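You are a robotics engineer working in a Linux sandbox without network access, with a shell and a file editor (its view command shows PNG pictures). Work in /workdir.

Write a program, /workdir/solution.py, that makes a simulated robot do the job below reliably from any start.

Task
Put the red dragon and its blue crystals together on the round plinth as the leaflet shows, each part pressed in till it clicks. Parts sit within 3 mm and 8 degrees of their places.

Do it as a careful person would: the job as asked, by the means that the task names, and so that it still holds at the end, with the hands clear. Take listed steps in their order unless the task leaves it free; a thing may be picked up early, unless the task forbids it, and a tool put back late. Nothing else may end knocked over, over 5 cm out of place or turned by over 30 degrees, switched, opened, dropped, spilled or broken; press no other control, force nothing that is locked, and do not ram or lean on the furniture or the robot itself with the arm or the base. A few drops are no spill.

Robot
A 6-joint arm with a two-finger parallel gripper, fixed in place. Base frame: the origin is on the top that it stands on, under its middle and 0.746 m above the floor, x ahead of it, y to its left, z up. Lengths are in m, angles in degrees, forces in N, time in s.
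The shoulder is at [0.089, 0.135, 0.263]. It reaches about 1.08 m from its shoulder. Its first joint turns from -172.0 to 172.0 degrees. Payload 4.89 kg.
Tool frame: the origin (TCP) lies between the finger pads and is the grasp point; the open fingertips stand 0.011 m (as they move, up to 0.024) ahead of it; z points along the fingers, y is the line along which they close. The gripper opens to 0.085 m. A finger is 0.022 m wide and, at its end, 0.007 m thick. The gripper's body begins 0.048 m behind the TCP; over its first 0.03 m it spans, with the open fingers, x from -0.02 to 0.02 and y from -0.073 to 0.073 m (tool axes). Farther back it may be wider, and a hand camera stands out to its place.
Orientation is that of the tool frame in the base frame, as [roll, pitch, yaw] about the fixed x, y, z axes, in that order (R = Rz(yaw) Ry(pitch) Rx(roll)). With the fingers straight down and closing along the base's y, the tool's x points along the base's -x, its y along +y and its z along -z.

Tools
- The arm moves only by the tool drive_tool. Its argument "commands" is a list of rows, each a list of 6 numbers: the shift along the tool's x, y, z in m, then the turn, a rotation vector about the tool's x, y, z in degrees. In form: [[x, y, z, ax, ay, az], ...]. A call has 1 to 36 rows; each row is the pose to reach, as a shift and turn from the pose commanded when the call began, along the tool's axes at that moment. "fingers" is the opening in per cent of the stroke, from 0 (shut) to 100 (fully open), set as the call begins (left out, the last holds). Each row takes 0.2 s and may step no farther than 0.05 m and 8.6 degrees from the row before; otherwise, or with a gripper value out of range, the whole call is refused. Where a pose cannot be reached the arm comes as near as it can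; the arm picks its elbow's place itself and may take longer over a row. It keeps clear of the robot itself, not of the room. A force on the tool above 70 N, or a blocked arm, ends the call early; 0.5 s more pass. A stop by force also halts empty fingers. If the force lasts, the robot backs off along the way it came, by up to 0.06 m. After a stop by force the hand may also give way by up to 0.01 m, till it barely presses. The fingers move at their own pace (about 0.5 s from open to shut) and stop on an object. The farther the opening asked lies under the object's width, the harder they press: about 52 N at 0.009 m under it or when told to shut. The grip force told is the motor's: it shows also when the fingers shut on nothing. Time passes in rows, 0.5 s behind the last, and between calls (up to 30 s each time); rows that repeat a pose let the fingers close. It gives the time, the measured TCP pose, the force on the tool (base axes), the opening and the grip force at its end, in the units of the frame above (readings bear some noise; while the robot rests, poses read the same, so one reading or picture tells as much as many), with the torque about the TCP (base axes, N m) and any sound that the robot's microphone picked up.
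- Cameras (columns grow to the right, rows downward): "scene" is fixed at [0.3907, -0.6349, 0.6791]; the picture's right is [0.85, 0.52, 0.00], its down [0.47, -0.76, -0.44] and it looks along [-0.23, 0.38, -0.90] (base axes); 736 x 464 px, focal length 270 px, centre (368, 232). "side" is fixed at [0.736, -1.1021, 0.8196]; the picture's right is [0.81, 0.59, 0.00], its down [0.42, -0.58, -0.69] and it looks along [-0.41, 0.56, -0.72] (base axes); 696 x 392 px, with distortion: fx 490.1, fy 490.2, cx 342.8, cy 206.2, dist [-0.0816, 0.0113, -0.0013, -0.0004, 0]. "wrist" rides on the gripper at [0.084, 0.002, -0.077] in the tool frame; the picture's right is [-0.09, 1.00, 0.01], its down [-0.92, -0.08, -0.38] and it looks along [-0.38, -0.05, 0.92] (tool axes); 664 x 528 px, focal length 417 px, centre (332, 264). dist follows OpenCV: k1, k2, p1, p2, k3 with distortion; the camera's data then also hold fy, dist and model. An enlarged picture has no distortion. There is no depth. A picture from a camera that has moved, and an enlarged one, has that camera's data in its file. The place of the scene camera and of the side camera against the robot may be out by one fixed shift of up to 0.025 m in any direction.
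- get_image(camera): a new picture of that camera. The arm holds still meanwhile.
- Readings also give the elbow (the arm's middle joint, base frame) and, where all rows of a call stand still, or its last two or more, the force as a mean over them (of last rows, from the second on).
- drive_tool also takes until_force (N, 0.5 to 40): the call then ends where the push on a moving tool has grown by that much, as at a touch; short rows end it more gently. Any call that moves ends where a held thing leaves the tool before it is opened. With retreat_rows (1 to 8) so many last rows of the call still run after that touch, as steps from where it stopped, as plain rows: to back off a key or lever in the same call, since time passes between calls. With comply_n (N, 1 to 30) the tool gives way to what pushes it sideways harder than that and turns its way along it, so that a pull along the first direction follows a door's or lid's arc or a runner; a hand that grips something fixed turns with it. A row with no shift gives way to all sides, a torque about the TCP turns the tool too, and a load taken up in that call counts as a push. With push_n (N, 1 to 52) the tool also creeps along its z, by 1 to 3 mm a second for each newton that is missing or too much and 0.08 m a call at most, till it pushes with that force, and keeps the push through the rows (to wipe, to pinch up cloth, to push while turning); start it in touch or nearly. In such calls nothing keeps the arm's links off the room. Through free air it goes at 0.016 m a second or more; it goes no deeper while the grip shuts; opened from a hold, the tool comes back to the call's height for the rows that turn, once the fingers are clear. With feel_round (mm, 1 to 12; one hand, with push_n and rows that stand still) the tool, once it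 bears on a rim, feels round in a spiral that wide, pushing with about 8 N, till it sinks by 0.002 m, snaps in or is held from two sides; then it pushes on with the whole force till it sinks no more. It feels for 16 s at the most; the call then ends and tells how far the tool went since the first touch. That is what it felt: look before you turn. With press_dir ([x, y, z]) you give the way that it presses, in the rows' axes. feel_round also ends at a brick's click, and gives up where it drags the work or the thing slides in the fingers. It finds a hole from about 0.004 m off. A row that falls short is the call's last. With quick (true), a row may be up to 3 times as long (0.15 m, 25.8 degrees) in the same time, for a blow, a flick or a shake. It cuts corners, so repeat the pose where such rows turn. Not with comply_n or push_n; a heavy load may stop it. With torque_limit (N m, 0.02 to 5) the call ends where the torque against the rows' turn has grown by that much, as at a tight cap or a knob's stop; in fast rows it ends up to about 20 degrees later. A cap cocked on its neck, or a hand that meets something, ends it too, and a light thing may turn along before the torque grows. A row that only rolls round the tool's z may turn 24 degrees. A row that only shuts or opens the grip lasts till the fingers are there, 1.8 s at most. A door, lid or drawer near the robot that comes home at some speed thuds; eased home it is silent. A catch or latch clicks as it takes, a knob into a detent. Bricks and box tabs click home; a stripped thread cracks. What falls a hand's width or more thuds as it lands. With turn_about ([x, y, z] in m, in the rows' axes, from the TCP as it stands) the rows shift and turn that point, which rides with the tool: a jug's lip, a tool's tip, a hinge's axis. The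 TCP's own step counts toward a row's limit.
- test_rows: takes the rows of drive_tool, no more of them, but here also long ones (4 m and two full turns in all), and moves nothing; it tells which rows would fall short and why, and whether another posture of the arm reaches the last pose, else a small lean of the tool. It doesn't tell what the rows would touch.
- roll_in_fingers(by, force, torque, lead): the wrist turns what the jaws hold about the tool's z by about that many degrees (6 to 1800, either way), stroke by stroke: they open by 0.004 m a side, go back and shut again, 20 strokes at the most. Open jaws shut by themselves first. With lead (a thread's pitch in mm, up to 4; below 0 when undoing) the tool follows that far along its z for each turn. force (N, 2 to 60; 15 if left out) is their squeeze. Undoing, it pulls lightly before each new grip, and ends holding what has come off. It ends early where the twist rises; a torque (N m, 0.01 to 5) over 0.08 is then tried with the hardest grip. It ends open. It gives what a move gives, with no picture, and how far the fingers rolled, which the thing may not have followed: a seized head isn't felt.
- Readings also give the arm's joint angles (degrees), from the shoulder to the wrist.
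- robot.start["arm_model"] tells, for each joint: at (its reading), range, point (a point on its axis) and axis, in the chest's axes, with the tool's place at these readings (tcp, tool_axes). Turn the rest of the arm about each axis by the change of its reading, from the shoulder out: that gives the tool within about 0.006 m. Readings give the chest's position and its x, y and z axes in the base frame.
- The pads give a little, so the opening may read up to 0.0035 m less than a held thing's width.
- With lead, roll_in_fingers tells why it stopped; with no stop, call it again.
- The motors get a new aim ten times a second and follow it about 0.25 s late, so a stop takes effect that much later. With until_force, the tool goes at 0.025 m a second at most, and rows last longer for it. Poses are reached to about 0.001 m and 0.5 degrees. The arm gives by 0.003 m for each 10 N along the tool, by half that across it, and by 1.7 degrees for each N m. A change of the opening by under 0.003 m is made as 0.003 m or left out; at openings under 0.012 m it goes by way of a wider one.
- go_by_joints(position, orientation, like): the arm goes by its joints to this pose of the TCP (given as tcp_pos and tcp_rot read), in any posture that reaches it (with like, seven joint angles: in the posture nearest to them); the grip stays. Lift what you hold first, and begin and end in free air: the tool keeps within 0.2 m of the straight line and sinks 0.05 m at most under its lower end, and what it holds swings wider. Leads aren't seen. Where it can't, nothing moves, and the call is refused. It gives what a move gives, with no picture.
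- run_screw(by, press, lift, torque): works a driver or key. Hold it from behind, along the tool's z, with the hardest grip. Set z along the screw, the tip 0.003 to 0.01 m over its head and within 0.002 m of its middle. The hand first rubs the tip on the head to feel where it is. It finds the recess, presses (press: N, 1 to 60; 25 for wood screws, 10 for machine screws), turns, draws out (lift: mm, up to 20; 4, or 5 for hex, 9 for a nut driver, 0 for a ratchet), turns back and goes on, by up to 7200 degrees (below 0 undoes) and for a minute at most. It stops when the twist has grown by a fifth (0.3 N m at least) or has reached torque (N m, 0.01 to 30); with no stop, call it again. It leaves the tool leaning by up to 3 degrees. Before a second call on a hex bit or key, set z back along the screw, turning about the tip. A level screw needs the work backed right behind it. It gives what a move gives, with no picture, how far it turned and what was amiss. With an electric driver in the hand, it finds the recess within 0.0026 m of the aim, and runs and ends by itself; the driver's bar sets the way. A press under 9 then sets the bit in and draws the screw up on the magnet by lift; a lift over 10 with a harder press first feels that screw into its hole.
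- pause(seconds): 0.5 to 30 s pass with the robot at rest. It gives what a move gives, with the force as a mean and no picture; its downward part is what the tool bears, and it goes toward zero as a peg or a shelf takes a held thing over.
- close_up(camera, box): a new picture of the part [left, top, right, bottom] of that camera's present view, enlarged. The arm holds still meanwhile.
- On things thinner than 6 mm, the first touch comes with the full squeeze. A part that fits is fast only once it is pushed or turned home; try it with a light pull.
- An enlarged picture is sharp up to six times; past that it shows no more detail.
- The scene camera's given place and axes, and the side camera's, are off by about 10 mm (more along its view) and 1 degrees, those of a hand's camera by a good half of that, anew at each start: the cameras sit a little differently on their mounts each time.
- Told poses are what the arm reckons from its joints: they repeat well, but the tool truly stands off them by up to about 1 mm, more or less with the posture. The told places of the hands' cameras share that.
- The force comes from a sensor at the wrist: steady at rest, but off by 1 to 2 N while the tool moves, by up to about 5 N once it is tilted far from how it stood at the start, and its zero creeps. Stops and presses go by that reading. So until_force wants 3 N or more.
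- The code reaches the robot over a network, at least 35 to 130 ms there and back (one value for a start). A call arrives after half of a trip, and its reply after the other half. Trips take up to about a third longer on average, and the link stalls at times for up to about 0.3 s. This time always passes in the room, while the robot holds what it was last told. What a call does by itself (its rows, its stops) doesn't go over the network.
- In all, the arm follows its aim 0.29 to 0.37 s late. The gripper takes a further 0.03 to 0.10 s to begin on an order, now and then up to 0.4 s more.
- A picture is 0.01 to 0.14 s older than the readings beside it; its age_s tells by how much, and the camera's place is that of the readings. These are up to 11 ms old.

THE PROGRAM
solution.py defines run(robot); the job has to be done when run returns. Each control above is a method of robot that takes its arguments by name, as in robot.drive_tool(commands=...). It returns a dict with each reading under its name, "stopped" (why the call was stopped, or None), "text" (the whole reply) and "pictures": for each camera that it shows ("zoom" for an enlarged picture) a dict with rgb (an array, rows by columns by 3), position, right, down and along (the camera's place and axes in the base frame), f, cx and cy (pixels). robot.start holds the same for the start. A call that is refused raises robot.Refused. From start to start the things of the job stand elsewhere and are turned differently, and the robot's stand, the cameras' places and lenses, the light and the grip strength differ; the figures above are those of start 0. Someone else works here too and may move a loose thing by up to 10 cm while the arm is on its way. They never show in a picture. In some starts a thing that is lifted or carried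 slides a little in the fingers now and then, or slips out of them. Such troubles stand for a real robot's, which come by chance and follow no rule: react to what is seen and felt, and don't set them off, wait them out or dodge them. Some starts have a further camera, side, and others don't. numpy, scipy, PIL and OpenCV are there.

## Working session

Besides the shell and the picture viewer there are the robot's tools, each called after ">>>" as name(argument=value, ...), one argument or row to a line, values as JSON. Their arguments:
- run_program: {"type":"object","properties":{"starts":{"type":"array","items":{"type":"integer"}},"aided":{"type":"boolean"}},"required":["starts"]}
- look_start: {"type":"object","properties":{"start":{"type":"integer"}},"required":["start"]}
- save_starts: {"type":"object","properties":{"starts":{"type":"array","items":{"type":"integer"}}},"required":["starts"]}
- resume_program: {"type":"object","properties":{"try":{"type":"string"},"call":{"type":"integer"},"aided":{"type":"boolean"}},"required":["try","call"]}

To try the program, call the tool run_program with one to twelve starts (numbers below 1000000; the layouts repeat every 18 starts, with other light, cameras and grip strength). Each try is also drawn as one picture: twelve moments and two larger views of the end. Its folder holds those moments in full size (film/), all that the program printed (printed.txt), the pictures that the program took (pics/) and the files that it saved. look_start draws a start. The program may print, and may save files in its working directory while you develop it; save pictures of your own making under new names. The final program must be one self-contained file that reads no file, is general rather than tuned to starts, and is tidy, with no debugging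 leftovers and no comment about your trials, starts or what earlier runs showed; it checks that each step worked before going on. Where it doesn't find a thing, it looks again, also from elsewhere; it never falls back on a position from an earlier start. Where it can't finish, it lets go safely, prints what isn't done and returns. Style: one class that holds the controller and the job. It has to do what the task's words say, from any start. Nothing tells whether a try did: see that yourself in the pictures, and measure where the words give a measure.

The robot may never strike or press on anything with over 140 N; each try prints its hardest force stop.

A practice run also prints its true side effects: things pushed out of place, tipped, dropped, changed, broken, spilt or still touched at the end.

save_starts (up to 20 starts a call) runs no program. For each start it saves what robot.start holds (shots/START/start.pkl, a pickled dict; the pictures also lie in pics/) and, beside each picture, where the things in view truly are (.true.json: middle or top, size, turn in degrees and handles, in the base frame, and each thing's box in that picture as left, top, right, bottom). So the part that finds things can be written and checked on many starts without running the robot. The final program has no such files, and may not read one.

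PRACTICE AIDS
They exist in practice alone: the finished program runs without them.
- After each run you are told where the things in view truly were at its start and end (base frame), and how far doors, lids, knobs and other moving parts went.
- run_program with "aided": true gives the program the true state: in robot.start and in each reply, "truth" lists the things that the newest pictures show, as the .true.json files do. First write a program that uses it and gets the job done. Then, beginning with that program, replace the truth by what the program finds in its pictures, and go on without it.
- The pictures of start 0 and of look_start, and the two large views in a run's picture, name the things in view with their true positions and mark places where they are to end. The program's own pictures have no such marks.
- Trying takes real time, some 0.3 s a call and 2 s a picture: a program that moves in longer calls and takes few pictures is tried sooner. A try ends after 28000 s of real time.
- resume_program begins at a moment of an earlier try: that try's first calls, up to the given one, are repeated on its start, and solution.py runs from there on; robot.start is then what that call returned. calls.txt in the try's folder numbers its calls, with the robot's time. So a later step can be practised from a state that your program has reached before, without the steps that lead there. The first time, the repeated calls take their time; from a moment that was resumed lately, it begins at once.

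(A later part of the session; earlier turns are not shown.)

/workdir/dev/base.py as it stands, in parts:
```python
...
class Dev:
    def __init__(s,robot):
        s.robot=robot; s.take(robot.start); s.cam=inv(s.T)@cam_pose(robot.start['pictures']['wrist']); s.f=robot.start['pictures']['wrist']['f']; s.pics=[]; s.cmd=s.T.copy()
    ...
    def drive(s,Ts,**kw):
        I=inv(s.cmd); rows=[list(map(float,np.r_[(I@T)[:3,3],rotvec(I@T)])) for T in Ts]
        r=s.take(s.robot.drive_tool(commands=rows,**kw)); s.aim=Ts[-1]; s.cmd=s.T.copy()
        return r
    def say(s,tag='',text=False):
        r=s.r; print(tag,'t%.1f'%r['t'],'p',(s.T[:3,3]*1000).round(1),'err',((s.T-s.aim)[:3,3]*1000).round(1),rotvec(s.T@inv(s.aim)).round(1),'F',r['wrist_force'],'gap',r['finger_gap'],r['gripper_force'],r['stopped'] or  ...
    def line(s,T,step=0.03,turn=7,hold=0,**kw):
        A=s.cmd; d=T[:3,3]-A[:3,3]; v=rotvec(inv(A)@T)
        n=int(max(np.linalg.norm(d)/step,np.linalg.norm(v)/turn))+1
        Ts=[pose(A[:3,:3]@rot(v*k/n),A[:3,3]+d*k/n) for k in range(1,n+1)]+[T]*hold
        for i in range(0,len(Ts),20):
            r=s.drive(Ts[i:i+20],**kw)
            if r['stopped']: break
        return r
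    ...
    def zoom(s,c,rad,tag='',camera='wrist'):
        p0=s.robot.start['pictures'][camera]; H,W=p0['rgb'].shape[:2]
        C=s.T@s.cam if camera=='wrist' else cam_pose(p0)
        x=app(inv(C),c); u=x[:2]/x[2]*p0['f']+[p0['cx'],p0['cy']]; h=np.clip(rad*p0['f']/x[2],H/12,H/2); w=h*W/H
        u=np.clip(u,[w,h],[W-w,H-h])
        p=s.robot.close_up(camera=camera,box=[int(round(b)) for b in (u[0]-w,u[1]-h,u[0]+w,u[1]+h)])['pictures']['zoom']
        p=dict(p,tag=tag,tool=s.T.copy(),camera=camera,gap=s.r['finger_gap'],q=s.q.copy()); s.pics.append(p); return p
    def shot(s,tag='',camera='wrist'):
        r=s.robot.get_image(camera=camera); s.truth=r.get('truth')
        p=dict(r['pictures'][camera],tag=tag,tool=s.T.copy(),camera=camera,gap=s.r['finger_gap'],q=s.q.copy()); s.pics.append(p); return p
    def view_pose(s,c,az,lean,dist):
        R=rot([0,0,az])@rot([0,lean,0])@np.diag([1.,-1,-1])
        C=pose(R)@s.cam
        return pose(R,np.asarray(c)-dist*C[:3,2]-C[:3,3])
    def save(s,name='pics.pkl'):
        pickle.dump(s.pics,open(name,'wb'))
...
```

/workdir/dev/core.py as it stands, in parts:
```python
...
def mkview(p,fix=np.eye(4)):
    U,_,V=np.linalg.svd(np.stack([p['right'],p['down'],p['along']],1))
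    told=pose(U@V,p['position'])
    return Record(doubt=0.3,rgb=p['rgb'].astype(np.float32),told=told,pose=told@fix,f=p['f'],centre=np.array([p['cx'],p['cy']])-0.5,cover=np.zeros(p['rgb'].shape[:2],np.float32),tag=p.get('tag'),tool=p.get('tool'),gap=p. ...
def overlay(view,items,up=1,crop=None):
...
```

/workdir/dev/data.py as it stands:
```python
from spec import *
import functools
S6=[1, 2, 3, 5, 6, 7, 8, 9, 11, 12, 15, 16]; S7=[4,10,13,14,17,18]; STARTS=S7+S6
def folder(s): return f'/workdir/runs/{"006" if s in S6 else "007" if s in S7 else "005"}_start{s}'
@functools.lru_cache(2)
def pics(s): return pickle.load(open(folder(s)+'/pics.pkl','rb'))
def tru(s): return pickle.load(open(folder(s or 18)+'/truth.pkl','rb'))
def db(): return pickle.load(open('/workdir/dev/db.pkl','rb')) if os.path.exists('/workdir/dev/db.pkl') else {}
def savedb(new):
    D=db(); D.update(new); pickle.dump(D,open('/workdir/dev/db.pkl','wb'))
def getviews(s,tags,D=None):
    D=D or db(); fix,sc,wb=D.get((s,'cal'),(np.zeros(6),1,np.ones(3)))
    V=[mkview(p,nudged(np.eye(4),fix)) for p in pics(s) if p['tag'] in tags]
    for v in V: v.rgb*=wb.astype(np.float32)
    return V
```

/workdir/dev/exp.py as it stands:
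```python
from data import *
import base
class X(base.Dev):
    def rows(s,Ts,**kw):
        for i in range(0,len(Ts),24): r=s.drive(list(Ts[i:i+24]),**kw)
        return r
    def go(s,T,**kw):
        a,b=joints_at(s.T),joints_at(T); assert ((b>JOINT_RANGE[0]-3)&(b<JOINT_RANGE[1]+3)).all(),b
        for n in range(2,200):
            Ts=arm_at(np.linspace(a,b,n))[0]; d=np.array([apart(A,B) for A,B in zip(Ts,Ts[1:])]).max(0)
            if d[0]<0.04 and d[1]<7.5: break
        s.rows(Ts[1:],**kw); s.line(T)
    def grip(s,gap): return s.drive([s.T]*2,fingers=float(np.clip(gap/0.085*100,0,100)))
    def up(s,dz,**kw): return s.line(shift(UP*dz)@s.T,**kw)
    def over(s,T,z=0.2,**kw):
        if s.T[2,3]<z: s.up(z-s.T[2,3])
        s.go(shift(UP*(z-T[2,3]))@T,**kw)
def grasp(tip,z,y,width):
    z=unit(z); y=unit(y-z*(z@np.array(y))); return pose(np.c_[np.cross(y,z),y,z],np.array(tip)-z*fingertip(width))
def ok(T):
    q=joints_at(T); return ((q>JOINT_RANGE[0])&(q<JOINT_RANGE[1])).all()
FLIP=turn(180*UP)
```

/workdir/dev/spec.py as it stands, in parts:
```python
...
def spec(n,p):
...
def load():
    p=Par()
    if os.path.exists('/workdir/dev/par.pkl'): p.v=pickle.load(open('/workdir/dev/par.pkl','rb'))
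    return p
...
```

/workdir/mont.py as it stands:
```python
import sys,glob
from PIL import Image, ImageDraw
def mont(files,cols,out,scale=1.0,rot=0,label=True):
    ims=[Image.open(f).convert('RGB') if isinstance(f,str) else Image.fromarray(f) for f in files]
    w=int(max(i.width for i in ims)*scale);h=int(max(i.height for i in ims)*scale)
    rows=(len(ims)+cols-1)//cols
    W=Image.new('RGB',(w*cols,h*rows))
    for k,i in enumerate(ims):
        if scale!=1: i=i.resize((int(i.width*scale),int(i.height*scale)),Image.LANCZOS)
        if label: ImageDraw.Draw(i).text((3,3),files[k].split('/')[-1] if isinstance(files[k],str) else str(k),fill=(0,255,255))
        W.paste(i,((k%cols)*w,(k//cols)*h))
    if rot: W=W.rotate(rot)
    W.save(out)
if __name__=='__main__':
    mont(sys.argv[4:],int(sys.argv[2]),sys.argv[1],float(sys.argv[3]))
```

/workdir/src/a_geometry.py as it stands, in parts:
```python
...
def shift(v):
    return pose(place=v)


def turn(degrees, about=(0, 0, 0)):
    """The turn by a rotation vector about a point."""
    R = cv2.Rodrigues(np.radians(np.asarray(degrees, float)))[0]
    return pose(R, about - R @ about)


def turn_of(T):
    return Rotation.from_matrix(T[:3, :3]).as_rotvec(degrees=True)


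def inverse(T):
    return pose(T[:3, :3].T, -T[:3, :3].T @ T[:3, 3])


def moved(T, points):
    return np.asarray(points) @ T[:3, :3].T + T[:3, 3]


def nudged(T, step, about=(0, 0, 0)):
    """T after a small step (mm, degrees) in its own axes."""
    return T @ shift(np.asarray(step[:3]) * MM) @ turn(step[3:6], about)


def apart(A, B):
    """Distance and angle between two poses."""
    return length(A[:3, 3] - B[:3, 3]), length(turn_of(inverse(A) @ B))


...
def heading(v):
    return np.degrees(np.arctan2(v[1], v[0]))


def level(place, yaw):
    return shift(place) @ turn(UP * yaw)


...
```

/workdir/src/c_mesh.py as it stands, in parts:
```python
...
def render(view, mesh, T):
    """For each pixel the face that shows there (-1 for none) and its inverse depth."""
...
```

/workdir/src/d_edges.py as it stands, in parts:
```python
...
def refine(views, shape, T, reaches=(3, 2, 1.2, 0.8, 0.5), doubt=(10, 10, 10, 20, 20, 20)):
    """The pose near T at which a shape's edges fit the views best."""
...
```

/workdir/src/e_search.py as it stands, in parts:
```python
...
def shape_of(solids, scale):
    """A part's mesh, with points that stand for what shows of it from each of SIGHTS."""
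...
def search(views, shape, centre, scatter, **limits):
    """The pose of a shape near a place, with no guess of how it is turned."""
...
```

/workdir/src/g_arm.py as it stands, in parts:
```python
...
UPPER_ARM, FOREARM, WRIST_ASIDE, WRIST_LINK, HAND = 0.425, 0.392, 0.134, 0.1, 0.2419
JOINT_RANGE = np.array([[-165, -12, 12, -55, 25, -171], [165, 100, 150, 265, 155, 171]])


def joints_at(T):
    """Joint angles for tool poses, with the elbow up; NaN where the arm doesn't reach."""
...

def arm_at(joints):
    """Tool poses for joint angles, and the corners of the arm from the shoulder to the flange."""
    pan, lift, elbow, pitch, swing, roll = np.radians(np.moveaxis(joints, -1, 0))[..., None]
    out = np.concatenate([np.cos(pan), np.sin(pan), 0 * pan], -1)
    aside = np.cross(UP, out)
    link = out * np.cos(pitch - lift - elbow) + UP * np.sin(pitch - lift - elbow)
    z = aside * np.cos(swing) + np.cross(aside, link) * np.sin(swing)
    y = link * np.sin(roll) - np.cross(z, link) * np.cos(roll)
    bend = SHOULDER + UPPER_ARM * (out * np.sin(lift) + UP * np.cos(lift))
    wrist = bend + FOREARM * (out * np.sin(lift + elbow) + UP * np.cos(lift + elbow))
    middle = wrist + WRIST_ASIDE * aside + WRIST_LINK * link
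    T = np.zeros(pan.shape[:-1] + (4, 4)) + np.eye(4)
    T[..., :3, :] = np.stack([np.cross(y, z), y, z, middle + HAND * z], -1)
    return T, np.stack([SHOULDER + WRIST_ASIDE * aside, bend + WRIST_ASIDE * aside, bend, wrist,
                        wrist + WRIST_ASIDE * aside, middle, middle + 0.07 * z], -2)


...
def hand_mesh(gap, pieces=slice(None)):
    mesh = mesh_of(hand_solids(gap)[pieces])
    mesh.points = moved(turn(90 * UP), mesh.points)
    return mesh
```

View /workdir/runs/010_start18/film.png

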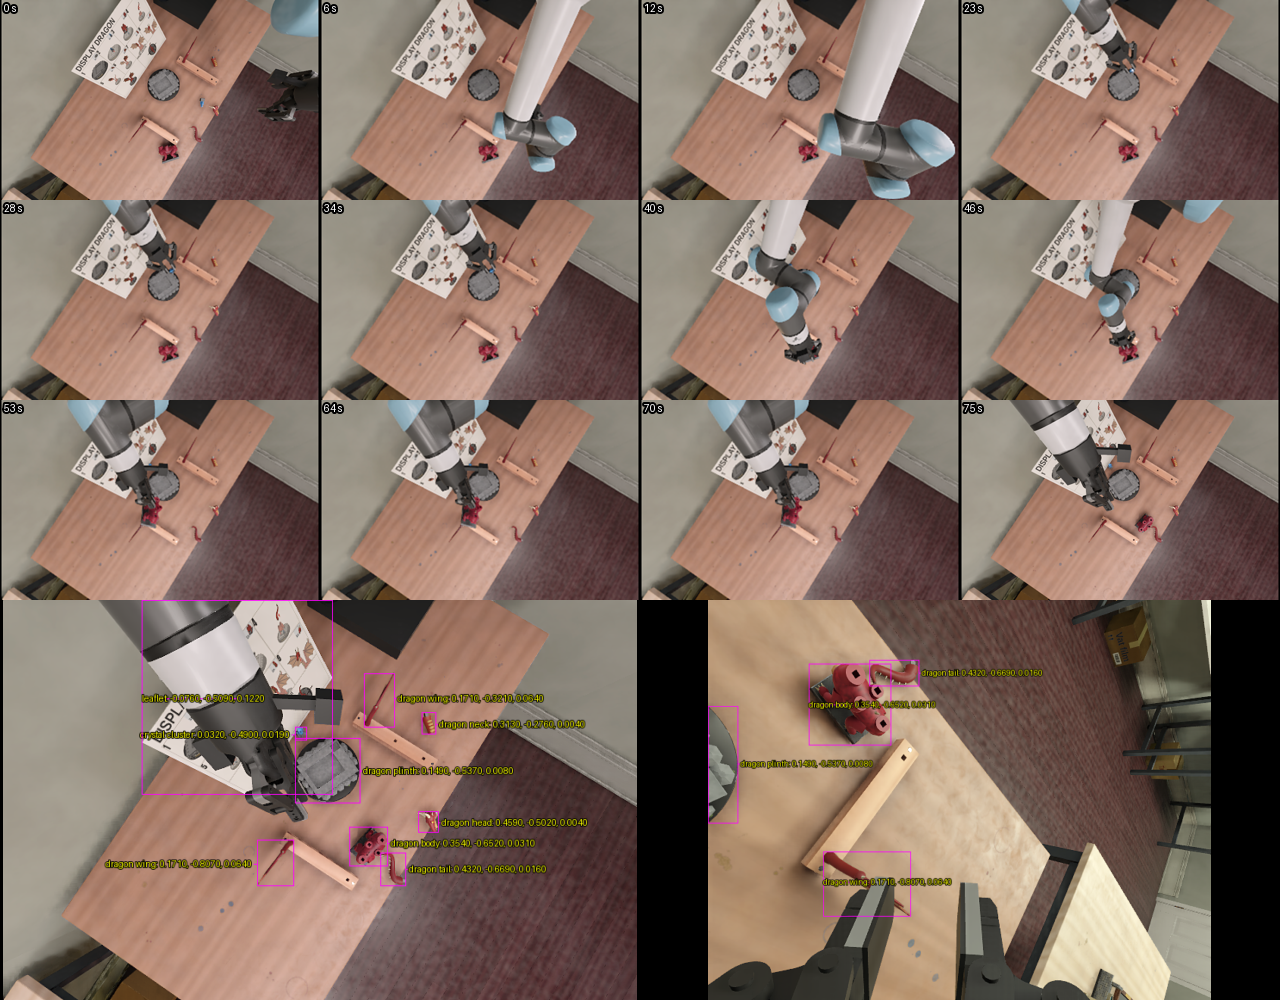

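```bash
cd /workdir && cp solution.py dev/e1.py && python3 - <<'E'
s=open('dev/base.py').read()
s=s.replace("s.aim=Ts[-1]; s.cmd=s.T.copy()\n","s.aim=Ts[-1]; s.cmd=s.T.copy()\n        for l in r['text'].split('\\n'):\n            if l.split(':')[0] not in ('t','tcp_pos','tcp_rot','wrist_force','moment','finger_gap','gripper_force','joint angles','elbow','chest position','chest axes',\"joints allow a turn about the tool's z of\"): print('  >',l,s.q if 'reach' in l else '')\n")
open('dev/base.py','w').write(s)
E
cat > solution.py <<'E'
import sys; sys.path.insert(0,'/workdir/dev')
from exp import *
def run(robot):
    robot.start['pictures']=robot.get_image(camera='wrist')['pictures']
    d=X(robot); s=18; D=db(); sc=D[s,'cal'][1]; P=D[s,'plinth']
    G=grasp([0,-0.0005,0.0195],[0,-1,-1],[1,0,0],0.021)
    S=min((P@shift(np.array([37.73,-51.33,27.5])*MM*sc)@turn(90*k*UP) for k in range(4)),key=lambda S:apart(S@G,d.T)[1])
    print(joints_at(S@G)); d.over(S@G); d.line(shift(UP*0.02)@S@G); d.shot('a','side')
E
```

```text
(no output)
```

>>> resume_program(
  try="010_start18",
  call=7,
  aided=true,
)

```text
start 18: the program ran to its end; ended at 18 s after 6 calls; force stops 0; side effects: drake crystal is still touched; picture: runs/011_start18/film.png
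truly, at the start (base frame, m): dragon plinth middle [0.149, -0.537, 0.008], turned 158.0 degrees; crystal cluster middle [0.377, -0.507, 0.005], turned 117.0 degrees; dragon body middle [0.361, -0.82, 0.02], turned 142.0 degrees; dragon tail middle [0.431, -0.669, 0.016], turned 95.0 degrees; dragon wing middle [0.171, -0.807, 0.064], turned 90.0 degrees; dragon wing middle [0.171, -0.321, 0.064], turned 90.0 degrees; dragon neck middle [0.313, -0.276, 0.004], turned -128.0 degrees; dragon head middle [0.459, -0.502, 0.004], turned 18.0 degrees
truly, at the end (base frame, m): dragon plinth middle [0.149, -0.537, 0.008], turned 158.0 degrees; crystal cluster middle [0.159, -0.496, 0.178], turned 157.0 degrees; dragon body middle [0.361, -0.82, 0.02], turned 142.0 degrees; dragon tail middle [0.431, -0.669, 0.016], turned 95.0 degrees; dragon wing middle [0.171, -0.807, 0.064], turned 90.0 degrees; dragon wing middle [0.171, -0.321, 0.064], turned 90.0 degrees; dragon neck middle [0.313, -0.276, 0.004], turned -128.0 degrees; dragon head middle [0.459, -0.502, 0.004], turned 18.0 degrees; leaflet middle [-0.076, -0.509, 0.122], turned 89.0 degrees
[-122.7169   30.1343  137.8597  157.8786   45.912  -104.3816]
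  > out of reach, approached as far as the arm can: row 14 (row 14: the arm would meet the robot's body; short by 0.007 m and 4.0 degrees) [-114.3   12.1  122.   118.8   53.5  -88.5]
  > out of reach, approached as far as the arm can: row 1 (row 1: the arm would meet the robot's body; short by 0.012 m and 6.0 degrees) [-114.2   12.2  122.   118.8   53.6  -88.4]
  > out of reach, approached as far as the arm can: row 1 (row 1: the arm would meet the robot's body; short by 0.029 m and 5.0 degrees) [-114.2   12.2  122.   118.8   53.6  -88.4]
```

```bash
cd /workdir && python3 mont.py v/a.png 3 0.9 runs/011_start18/pics/*side*.png $(ls shots/*/pics/000_side.png | head -11)
```

```text
(no output)
```

View /workdir/v/a.png

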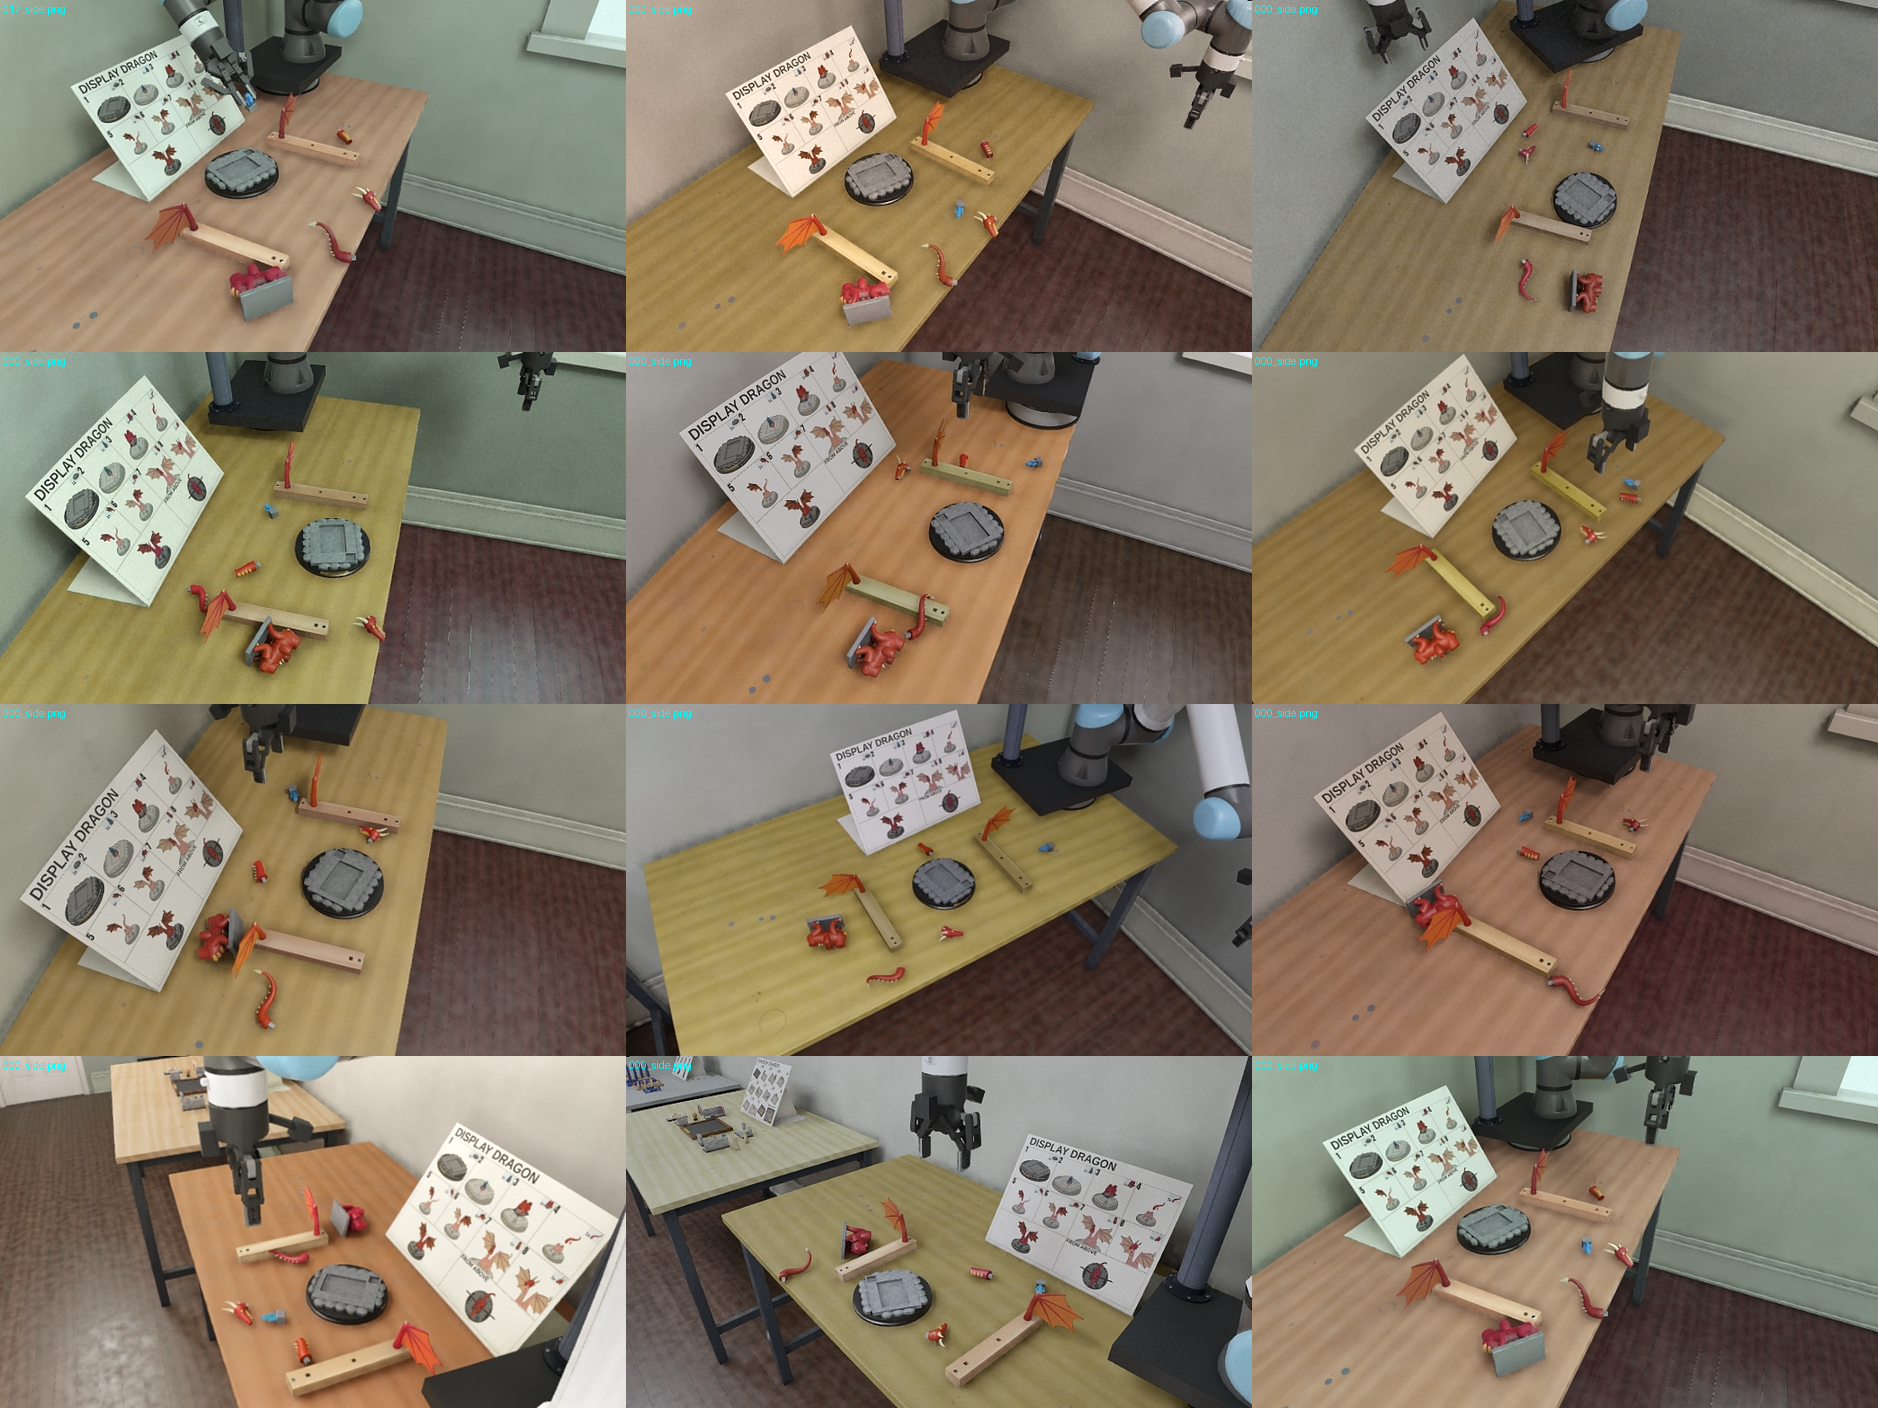

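```bash
cd /workdir && cat > solution.py <<'E'
import sys,re; sys.path.insert(0,'/workdir/dev')
from exp import *
def run(robot):
    d=X(robot); f=open('map.txt','w')
    def sweep(q0,j,to,n=28):
        q1=np.array(q0,float); q1[j]=to
        Q=np.r_[np.linspace(joints_at(d.T),q0,7)[1:],np.linspace(q0,q1,n)]; I=inverse(d.T)
        r=robot.test_rows(commands=[list(map(float,np.r_[(I@T)[:3,3],turn_of(I@T)])) for T in arm_at(Q)[0]])
        m=re.search(r'row (\d+): ([^;]*)',r['text'])
        print(q0,j,(Q[int(m[1])-1].round(),m[2]) if m else 'free',file=f); return r
    d.up(0.15); d.go(arm_at(np.array([-70,15,100,120,90,0.]))[0])
    for q2,q3 in [(-12,130),(0,120),(12,122),(30,135),(30,100),(45,100),(60,60),(75,30)]:
        r=sweep([-95,q2,q3,120,90,0],0,-149)
    print(r['text'][:700],r.keys())
    for q5 in (20,50,90,130,160):
        for q6 in (0,90,170):
            sweep([-70,15,80,120,q5,q6],3,270); sweep([-70,15,80,80,q5,q6],3,-60)
    for q6 in (0,90,-90,170):
        for q4 in (60,180):
            sweep([-70,15,80,q4,90,q6],4,5); sweep([-70,15,80,q4,90,q6],4,169)
    for q2 in (0,20,40): sweep([-70,q2,120,150,90,0],2,165)
    d.go(arm_at(np.array([-30,15,100,120,90,0.]))[0])
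    sweep([40,20,100,120,90,0],0,169); f.close()
E
```

```text
(no output)
```

>>> run_program(
  starts=[18],
  aided=true,
)

```text
start 18: the program ran to its end; ended at 16 s after 63 calls; force stops 0; side effects: none; picture: runs/012_start18/film.png
truly, at the start (base frame, m): dragon plinth middle [0.149, -0.537, 0.008], turned 158.0 degrees; crystal cluster middle [0.377, -0.507, 0.005], turned 117.0 degrees; dragon body middle [0.361, -0.82, 0.02], turned 142.0 degrees; dragon tail middle [0.431, -0.669, 0.016], turned 95.0 degrees; dragon wing middle [0.171, -0.807, 0.064], turned 90.0 degrees; dragon wing middle [0.171, -0.321, 0.064], turned 90.0 degrees; dragon neck middle [0.313, -0.276, 0.004], turned -128.0 degrees; dragon head middle [0.459, -0.502, 0.004], turned 18.0 degrees
truly, at the end (base frame, m): dragon plinth middle [0.149, -0.537, 0.008], turned 158.0 degrees; crystal cluster middle [0.377, -0.507, 0.005], turned 117.0 degrees; dragon body middle [0.361, -0.82, 0.02], turned 142.0 degrees; dragon tail middle [0.431, -0.669, 0.016], turned 95.0 degrees; dragon wing middle [0.171, -0.807, 0.064], turned 90.0 degrees; dragon wing middle [0.171, -0.321, 0.064], turned 90.0 degrees; dragon neck middle [0.313, -0.276, 0.004], turned -128.0 degrees; dragon head middle [0.459, -0.502, 0.004], turned 18.0 degrees
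every row is in reach dict_keys(['stopped', 'text', 'every row is in reach', 'truth', 'pictures'])
```

```bash
cd /workdir && grep -v free runs/012_start18/map.txt | sed 's/array//; s/  */ /g'; grep -c free runs/012_start18/map.txt
```

```text
[-95, -12, 130, 120, 90, 0] 0 (([-107., -12., 130., 120., 90., 0.]), "the arm would meet the robot's body")
[-95, 0, 120, 120, 90, 0] 0 (([-115., 0., 120., 120., 90., 0.]), "the arm would meet the robot's body")
[-95, 12, 122, 120, 90, 0] 0 (([-115., 12., 122., 120., 90., 0.]), "the arm would meet the robot's body")
[-95, 30, 135, 120, 90, 0] 0 (([-111., 30., 135., 120., 90., 0.]), "the arm would meet the robot's body")
[-95, 30, 100, 120, 90, 0] 0 (([-113., 30., 100., 120., 90., 0.]), "the arm would meet the robot's body")
[-95, 45, 100, 120, 90, 0] 0 (([-123., 45., 100., 120., 90., 0.]), "the arm would meet the robot's body")
[-70, 15, 80, 80, 20, 90] 3 (([-70., 15., 80., -13., 20., 90.]), 'joint 4 at its end (1 is at the shoulder)')
[-70, 15, 80, 80, 20, 170] 3 (([-70., 15., 80., 80., 20., 170.]), 'joint 6 at its end (1 is at the shoulder)')
[-70, 15, 80, 80, 50, 90] 3 (([-70., 15., 80., -44., 50., 90.]), 'joint 3 at its end (1 is at the shoulder)')
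[-70, 15, 80, 80, 50, 170] 3 (([-70., 15., 80., 70., 50., 170.]), 'joint 6 at its end (1 is at the shoulder)')
[-70, 15, 80, 80, 130, 0] 3 (([-70., 15., 80., -13., 130., 0.]), "the arm would meet the robot's body")
[-70, 15, 80, 120, 130, 90] 3 (([-70., 15., 80., 242., 130., 90.]), "the arm would meet the robot's body")
[-70, 15, 80, 80, 130, 90] 3 (([-70., 15., 80., 2., 130., 90.]), "the arm would meet the robot's body")
[-70, 15, 80, 120, 130, 170] 3 (([-70., 15., 80., 131., 130., 170.]), 'joint 6 at its end (1 is at the shoulder)')
[-70, 15, 80, 80, 130, 170] 3 (([-70., 15., 80., -13., 130., 170.]), "the arm would meet the robot's body")
[-70, 15, 80, 120, 160, 0] 3 (([-70., 15., 80., 226., 160., 0.]), "the arm would meet the robot's body")
[-70, 15, 80, 80, 160, 0] 3 (([-70., 15., 80., -19., 160., 0.]), "the arm would meet the robot's body")
[-70, 15, 80, 120, 160, 90] 3 (([-70., 15., 83., 120., 148., 75.]), "the arm would meet the robot's body")
[-70, 15, 80, 80, 160, 90] 3 (([-70., 15., 80., 80., 160., 90.]), "the arm would meet the robot's body")
[-70, 15, 80, 120, 160, 170] 3 (([-70., 15., 80., 120., 160., 170.]), 'joint 3 at its end (1 is at the shoulder)')
[-70, 15, 80, 80, 160, 170] 3 (([-70., 15., 80., -19., 160., 170.]), "the arm would meet the robot's body")
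[-70, 15, 80, 60, 90, 90] 4 (([-70., 15., 80., 60., 157., 90.]), "the arm would meet the robot's body")
[-70, 15, 80, 180, 90, 90] 4 (([-70., 15., 80., 180., 154., 90.]), "the arm would meet the robot's body")
[-70, 15, 80, 60, 90, -90] 4 (([-70., 15., 80., 60., 157., -90.]), "the arm would meet the robot's body")
[-70, 15, 80, 180, 90, -90] 4 (([-70., 15., 80., 180., 154., -90.]), "the arm would meet the robot's body")
[-70, 15, 80, 60, 90, 170] 4 (([-70., 15., 80., 60., 62., 170.]), 'joint 6 at its end (1 is at the shoulder)')
[-70, 15, 80, 180, 90, 170] 4 (([-70., 15., 80., 180., 102., 170.]), 'joint 3 at its end (1 is at the shoulder)')
[-70, 0, 120, 150, 90, 0] 2 (([-70., 0., 160., 150., 90., 0.]), "the arm would meet the robot's body")
[-70, 20, 120, 150, 90, 0] 2 (([-70., 20., 160., 150., 90., 0.]), "the arm would meet the robot's body")
[-70, 40, 120, 150, 90, 0] 2 (([-70., 40., 160., 150., 90., 0.]), "the arm would meet the robot's body")
[40, 20, 100, 120, 90, 0] 0 (([126., 20., 100., 120., 90., 0.]), "the arm would meet the robot's body")
27
```

```bash
cd /workdir && python3 - <<'E'
s=open('src/g_arm.py').read()
s=s.replace("JOINT_RANGE = np.array([[-165, -12, 12, -55, 25, -171], [165, 100, 150, 265, 155, 171]])\n","")
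s=s.replace('''def arm_at(''','''def joint_room(joints):
    """Degrees left before a joint ends or the arm meets itself or its stand's pole; negative beyond that."""
    pan, lift, elbow, pitch, swing, roll = np.moveaxis(joints, -1, 0)
    return np.nan_to_num(np.min([
        pan + 106 + np.clip(lift - 36, 0, 30), 115 - pan, lift + 10, 100 - lift, elbow - 12, 153 - elbow,
        pitch + 20, 262 - pitch, swing - 22, 142 - swing, np.maximum(110 - swing, 105 - abs(pitch - 120)),
        171 - abs(roll)], 0), nan=-90)


def arm_at(''')
open('src/g_arm.py','w').write(s)
s=open('dev/exp.py').read()
s=s.replace("assert ((b>JOINT_RANGE[0]-3)&(b<JOINT_RANGE[1]+3)).all(),b","assert joint_room(b)>-3,b").replace("q=joints_at(T); return ((q>JOINT_RANGE[0])&(q<JOINT_RANGE[1])).all()","return joint_room(joints_at(T))>0")
s=s.replace("class X(base.Dev):\n","class X(base.Dev):\n    def __init__(s,robot):\n        if 'wrist' not in robot.start.get('pictures',{}): robot.start['pictures']={c:robot.get_image(camera=c)['pictures'][c] for c in ('wrist','scene')}\n        super().__init__(robot)\n")
open('dev/exp.py','w').write(s)
s=open('dev/e1.py').read()
s=s.replace("key=lambda S:apart(S@G,d.T)[1])","key=lambda S:apart(S@G,d.T)[1]+1000*(not ok(S@G)))")
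s=s.replace("""    S=P@shift(np.array([0,8.42,27.5])*MM*sc)
""","""    S=max((level([0.32,-0.57,P[2,3]],a) for a in range(0,360,15)),key=lambda S:joint_room(joints_at(S@G))); print(heading(S[:3,0]))
    d.over(S@G,0.25); d.line(shift(UP*0.04)@S@G); d.shot('bo'); d.line(shift(UP*-0.01)@S@G,step=0.002,until_force=4); d.say('down'); d.shot('bo')
    d.grip(0.026); d.say('open'); d.shot('bo'); d.line(d.T@shift([0,0,-0.05])); d.shot('bo'); d.up(0.1); d.save(); return
""")
s=s.replace("d.say(k,'click' in d.r['text'])","d.say(k)")
open('solution.py','w').write(s)
E
```

```text
(no output)
```

>>> run_program(
  starts=[18],
  aided=true,
)

```text
start 18: the program ran to its end; ended at 68 s after 58 calls; force stops 0; side effects: none; picture: runs/013_start18/film.png
truly, at the start (base frame, m): dragon plinth middle [0.149, -0.537, 0.008], turned 158.0 degrees; crystal cluster middle [0.377, -0.507, 0.005], turned 117.0 degrees; dragon body middle [0.361, -0.82, 0.02], turned 142.0 degrees; dragon tail middle [0.431, -0.669, 0.016], turned 95.0 degrees; dragon wing middle [0.171, -0.807, 0.064], turned 90.0 degrees; dragon wing middle [0.171, -0.321, 0.064], turned 90.0 degrees; dragon neck middle [0.313, -0.276, 0.004], turned -128.0 degrees; dragon head middle [0.459, -0.502, 0.004], turned 18.0 degrees
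truly, at the end (base frame, m): dragon plinth middle [0.149, -0.537, 0.008], turned 158.0 degrees; crystal cluster middle [0.139, -0.476, 0.042], turned 68.0 degrees; dragon body middle [0.32, -0.569, 0.031], turned -105.0 degrees; dragon tail middle [0.431, -0.669, 0.016], turned 95.0 degrees; dragon wing middle [0.171, -0.807, 0.064], turned 90.0 degrees; dragon wing middle [0.17, -0.322, 0.064], turned 90.0 degrees; dragon neck middle [0.313, -0.276, 0.004], turned -128.0 degrees; dragon head middle [0.459, -0.502, 0.004], turned 18.0 degrees; leaflet middle [-0.076, -0.509, 0.122], turned 89.0 degrees
 59.7   
3 t23.8 p [ 140.5 -460.    69.6] err [-0.3 -0.2  1.8] [-0.3  0.1 -0. ] F [5.7, 0.5, 3.5] gap 0.0211 60.0   
4 t24.7 p [ 140.7 -459.6   68. ] err [ 0.2  0.4 -0.6] [ 0.4 -0.  -0. ] F [4.7, 0.4, -4.5] gap 0.0211 59.8   
5 t25.6 p [ 140.8 -459.7   69.4] err [ 0.1 -0.1  2.4] [-0.1 -0.   0.1] F [6.4, 1.8, -1.5] gap 0.0211 59.9   
6 t26.5 p [ 140.8 -459.6   68.6] err [0.  0.1 0.2] [ 0.1  0.  -0.1] F [4.2, -0.3, -6.1] gap 0.0211 59.7   
7 t27.4 p [ 140.6 -460.    69. ] err [-0.2 -0.4  1.4] [-0.3  0.1 -0. ] F [2.3, 0.5, -2.1] gap 0.0211 59.4   
8 t28.3 p [ 140.5 -460.    70.2] err [-0.1  0.   2.2] [-0.  -0.1  0.1] F [6.3, 1.5, 6.4] gap 0.0211 59.7   
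9 t29.2 p [ 140.8 -459.5   69.5] err [0.3 0.5 0.3] [ 0.4 -0.  -0. ] F [5.4, 2.0, -3.4] gap 0.0211 59.8   
10 t30.2 p [ 140.7 -459.2   68.3] err [-0.1  0.3 -0.2] [ 0.   0.1 -0.1] F [3.4, 0.3, -8.5] gap 0.0211 59.7   
11 t31.1 p [ 140.6 -460.1   70.1] err [-0.1 -0.9  2.8] [-0.5 -0.   0.1] F [8.3, 2.1, 8.4] gap 0.0211 59.6   
12 t32.0 p [ 140.7 -459.5   68.7] err [ 0.1  0.6 -0.4] [ 0.6 -0.  -0.1] F [4.7, 0.4, -8.8] gap 0.0211 59.5   
13 t32.9 p [ 140.7 -459.9   70.4] err [ 0.  -0.4  2.7] [-0.6  0.   0.1] F [8.7, 1.9, 7.8] gap 0.0211 60.1   
14 t33.8 p [ 140.8 -459.4   69. ] err [ 0.1  0.5 -0.4] [ 0.4 -0.  -0. ] F [5.0, 0.3, -5.3] gap 0.0211 59.4   
15 t34.7 p [ 140.8 -460.1   70.4] err [ 0.  -0.7  2.4] [-0.4  0.   0. ] F [7.0, 2.5, 5.7] gap 0.0211 59.6   
  > mean force: [1.55, 0.2, -0.21] 
open t36.9 p [ 140.7 -459.9   70. ] err [-0.1  0.2 -0.4] [ 0.1  0.  -0.2] F [1.5, 0.3, -0.1] gap 0.0348 0.1   
at t48.0 p [ 322.6 -792.6   44.2] err [-0.6  0.3  0.6] [0.3 0.2 0.3] F [-0.2, 1.2, 2.1] gap 0.0255 0.1   
  > mean force: [-0.2, 0.43, 2.23] 
grip t49.4 p [ 322.5 -792.6   43.7] err [-0.1  0.  -0.5] [-0.2  0.  -0.1] F [-0.2, 0.6, 2.2] gap 0.0136 59.6   
up t51.2 p [ 323.  -792.9  193.3] err [ 0.5 -0.3 -0.4] [0.3 0.2 0.1] F [0.7, 0.4, -1.2] gap 0.0136 59.7   
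-105.0
  > stopped in row 20: the force on the tool changed by as much as was asked; the commanded pose now lies on the row's line, as far along as the tool got 
down t64.2 p [ 310.8 -597.9   78. ] err [ 0.3 -0.4  3.2] [ 0.4 -0.1  0.1] F [-1.3, 0.0, 1.1] gap 0.0136 59.4 stopped in row 20: the force on the tool changed by as much as was asked; the commanded pose now lies on the row's line, as far along as the tool got  
  > mean force: [-1.25, 0.11, 0.32] 
open t65.6 p [ 310.7 -597.9   78.1] err [-0.1  0.   0.1] [-0.5 -0.2  0. ] F [-1.3, 0.1, 0.2] gap 0.026 0.1
```

```bash
cd /workdir && python3 mont.py v/a.png 5 0.55 $(ls runs/013_start18/pics/*wrist.png | tail -n +2)
```

```text
(no output)
```

View /workdir/v/a.png

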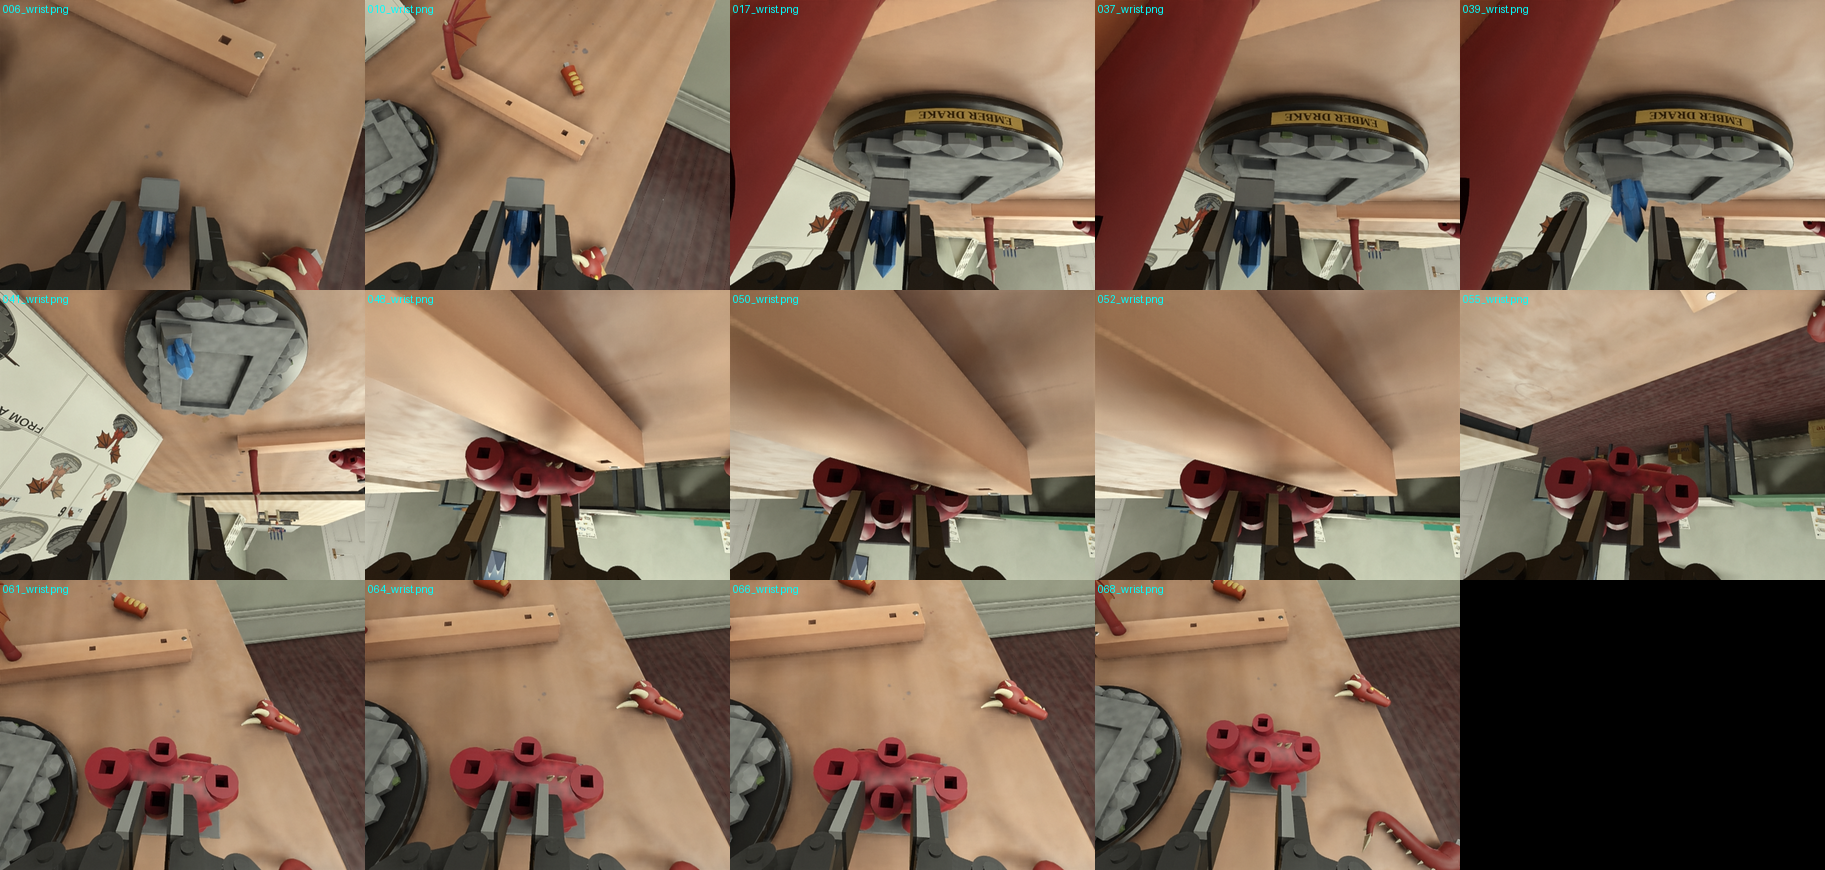

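```bash
cd /workdir && cat >> dev/exp.py <<'E'
class Y(X):
    def __init__(s,robot,st):
        super().__init__(robot); s.D=db(); s.st=st; fix,s.sc,s.wb=s.D[st,'cal']; s.fix=nudged(np.eye(4),fix); s.p=load(); s.P=s.D[st,'plinth']; s.sh={}; s.ims=[]
    def shape(s,n):
        if n not in s.sh: s.sh[n]=shape_of(spec(n,s.p),s.sc)
        return s.sh[n]
    def view(s,c,rad,tag=''):
        v=mkview(s.zoom(c,rad,tag),s.fix); v.rgb*=s.wb.astype(np.float32); v.tool=v.told@inverse(s.cam)
        v.cover=render(v,hand_mesh(v.gap,slice(5)),v.tool)[1].astype(np.float32); return v
    def look(s,n,c,T=None,q6s=(-100,0,100)):
        sh=s.shape(n); V=[]; c=np.array(c)
        for q6 in q6s:
            az=heading(c-[0.06,0,0])-14+180-q6; W=s.view_pose(c,az,10,0.26)
            if ok(W): s.go(W); V.append(s.view(c,sh.radius+0.01,n))
        r=search(V,sh,c,0.004) if T is None else refine(V,sh,T); print(n,len(V),r.share); s.ims.append(overlay(V[0],[(sh.mesh,r.pose)],crop=400)); return r.pose
    def inhand(s,n,G):
        sh=s.shape(n); T=s.T@inverse(G); v=s.view(moved(T,sh.middle),sh.radius+0.005,n+'-hand'); r=refine([v],sh,T,doubt=(2,2,2,4,4,4))
        E=inverse(T)@r.pose; print('hand',n,round(r.share,2),(E[:3,3]*1000).round(1),turn_of(E).round(1),r.doubt.round(2)); s.ims.append(overlay(v,[(sh.mesh,r.pose)],crop=400)); return inverse(r.pose)@s.T
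    def step(s,v,n=1,**kw):
        return s.drive([shift(np.array(v)*MM*k/n)@s.T for k in range(1,n+1)],**kw)
    def best(s,G,*Ts): return max((G,G@FLIP),key=lambda g:min(joint_room(joints_at(T@g)) for T in Ts))
    def done(s): s.save(); mont(s.ims,4,'/workdir/v/a.png')
    def rel(s,tag,A,B):
        E=inverse(A)@B; print(tag,(E[:3,3]*1000/s.sc).round(1),turn_of(E).round(1))
E
cat > solution.py <<'E'
import sys; sys.path.insert(0,'/workdir/dev')
from exp import *
def run(robot):
    d=Y(robot,18); sc=d.sc; P=d.P; d.grip(0.085)
    for n,c,S,G,op in [('crystal',[0.139,-0.476,0.042],[37.73,-51.33,27.5],grasp([0,0,0.011],[0,0,-1],[1,0,0],0.021),0.04),('body',[0.32,-0.569,0.031],[0,8.42,27.5],grasp([0,-0.0021,0.056],[0,0,-1],[1,0,0],0.043),0.06)]:
        C=d.look(n,c); S=P@shift(np.array(S)*MM*sc); d.rel('found',S,C); G=d.best(G,C,S)
        d.over(C@G,fingers=op/0.00085); d.line(shift(UP*0.02)@C@G); d.line(C@G,step=0.005,until_force=5); d.grip(0); d.say('grip'); d.up(0.12); G=d.inhand(n,G)
        d.over(S@G); d.line(shift(UP*0.02)@S@G); d.line(shift(UP*0.002)@S@G); d.say('above')
        for k in range(30):
            d.step([0,0,-1]); print(k,(moved(inverse(S),(d.T@inverse(G))[:3,3])*1000).round(1),d.r['wrist_force'])
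            if d.r['wrist_force'][2]>45: break
        d.inhand(n,G); d.grip(op); d.say('open'); d.up(0.1,fingers=100); d.rel('seat',S,d.look(n,moved(S,d.shape(n).middle),S@shift([0,0,-0.008])))
    d.done()
E
```

```text
(no output)
```

>>> resume_program(
  try="013_start18",
  call=58,
  aided=true,
)

```text
start 18: the program crashed; ended at 79 s after 9 calls; force stops 0; side effects: none; picture: runs/014_start18/film.png
truly, at the start (base frame, m): dragon plinth middle [0.149, -0.537, 0.008], turned 158.0 degrees; crystal cluster middle [0.377, -0.507, 0.005], turned 117.0 degrees; dragon body middle [0.361, -0.82, 0.02], turned 142.0 degrees; dragon tail middle [0.431, -0.669, 0.016], turned 95.0 degrees; dragon wing middle [0.171, -0.807, 0.064], turned 90.0 degrees; dragon wing middle [0.171, -0.321, 0.064], turned 90.0 degrees; dragon neck middle [0.313, -0.276, 0.004], turned -128.0 degrees; dragon head middle [0.459, -0.502, 0.004], turned 18.0 degrees
truly, at the end (base frame, m): dragon plinth middle [0.149, -0.537, 0.008], turned 158.0 degrees; crystal cluster middle [0.139, -0.476, 0.042], turned 68.0 degrees; dragon body middle [0.32, -0.569, 0.031], turned -105.0 degrees; dragon tail middle [0.431, -0.669, 0.016], turned 95.0 degrees; dragon wing middle [0.171, -0.807, 0.064], turned 90.0 degrees; dragon wing middle [0.17, -0.322, 0.064], turned 90.0 degrees; dragon neck middle [0.313, -0.276, 0.004], turned -128.0 degrees; dragon head middle [0.459, -0.502, 0.004], turned 18.0 degrees; leaflet middle [-0.076, -0.509, 0.122], turned 89.0 degrees
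  > mean force: [-1.25, 0.35, 0.3] 
crystal 2 0.26955602536997886
found [-33.   15.1  27. ] [124.3   3.8  80.4]
Traceback (most recent call last):
  File "solution.py", line 7, in run
    d.over(C@G,fingers=op/0.00085); d.line(shift(UP*0.02)@C@G); d.line(C@G,step=0.005,until_force=5); d.grip(0); d.say('grip'); d.up(0.12); G=d.inhand(n,G)
    ~~~~~~^^^^^^^^^^^^^^^^^^^^^^^^
  File "/workdir/dev/exp.py", line 20, in over
    s.go(shift(UP*(z-T[2,3]))@T,**kw)
    ~~~~^^^^^^^^^^^^^^^^^^^^^^^^^^^^^
  File "/workdir/dev/exp.py", line 11, in go
    a,b=joints_at(s.T),joints_at(T); assert joint_room(b)>-3,b
                                            ^^^^^^^^^^^^^^^^
AssertionError: [-129.513    60.144   119.2301  333.2537   19.7452 -177.9958]
```

```bash
cd /workdir && head -52 runs/014_start18/printed.txt
```

```text
  > mean force: [-1.25, 0.35, 0.3] 
crystal 2 0.26955602536997886
found [-33.   15.1  27. ] [124.3   3.8  80.4]
Traceback (most recent call last):
  File "solution.py", line 7, in run
    d.over(C@G,fingers=op/0.00085); d.line(shift(UP*0.02)@C@G); d.line(C@G,step=0.005,until_force=5); d.grip(0); d.say('grip'); d.up(0.12); G=d.inhand(n,G)
    ~~~~~~^^^^^^^^^^^^^^^^^^^^^^^^
  File "/workdir/dev/exp.py", line 20, in over
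    s.go(shift(UP*(z-T[2,3]))@T,**kw)
    ~~~~^^^^^^^^^^^^^^^^^^^^^^^^^^^^^
  File "/workdir/dev/exp.py", line 11, in go
    a,b=joints_at(s.T),joints_at(T); assert joint_room(b)>-3,b
                                            ^^^^^^^^^^^^^^^^
AssertionError: [-129.513    60.144   119.2301  333.2537   19.7452 -177.9958]
```

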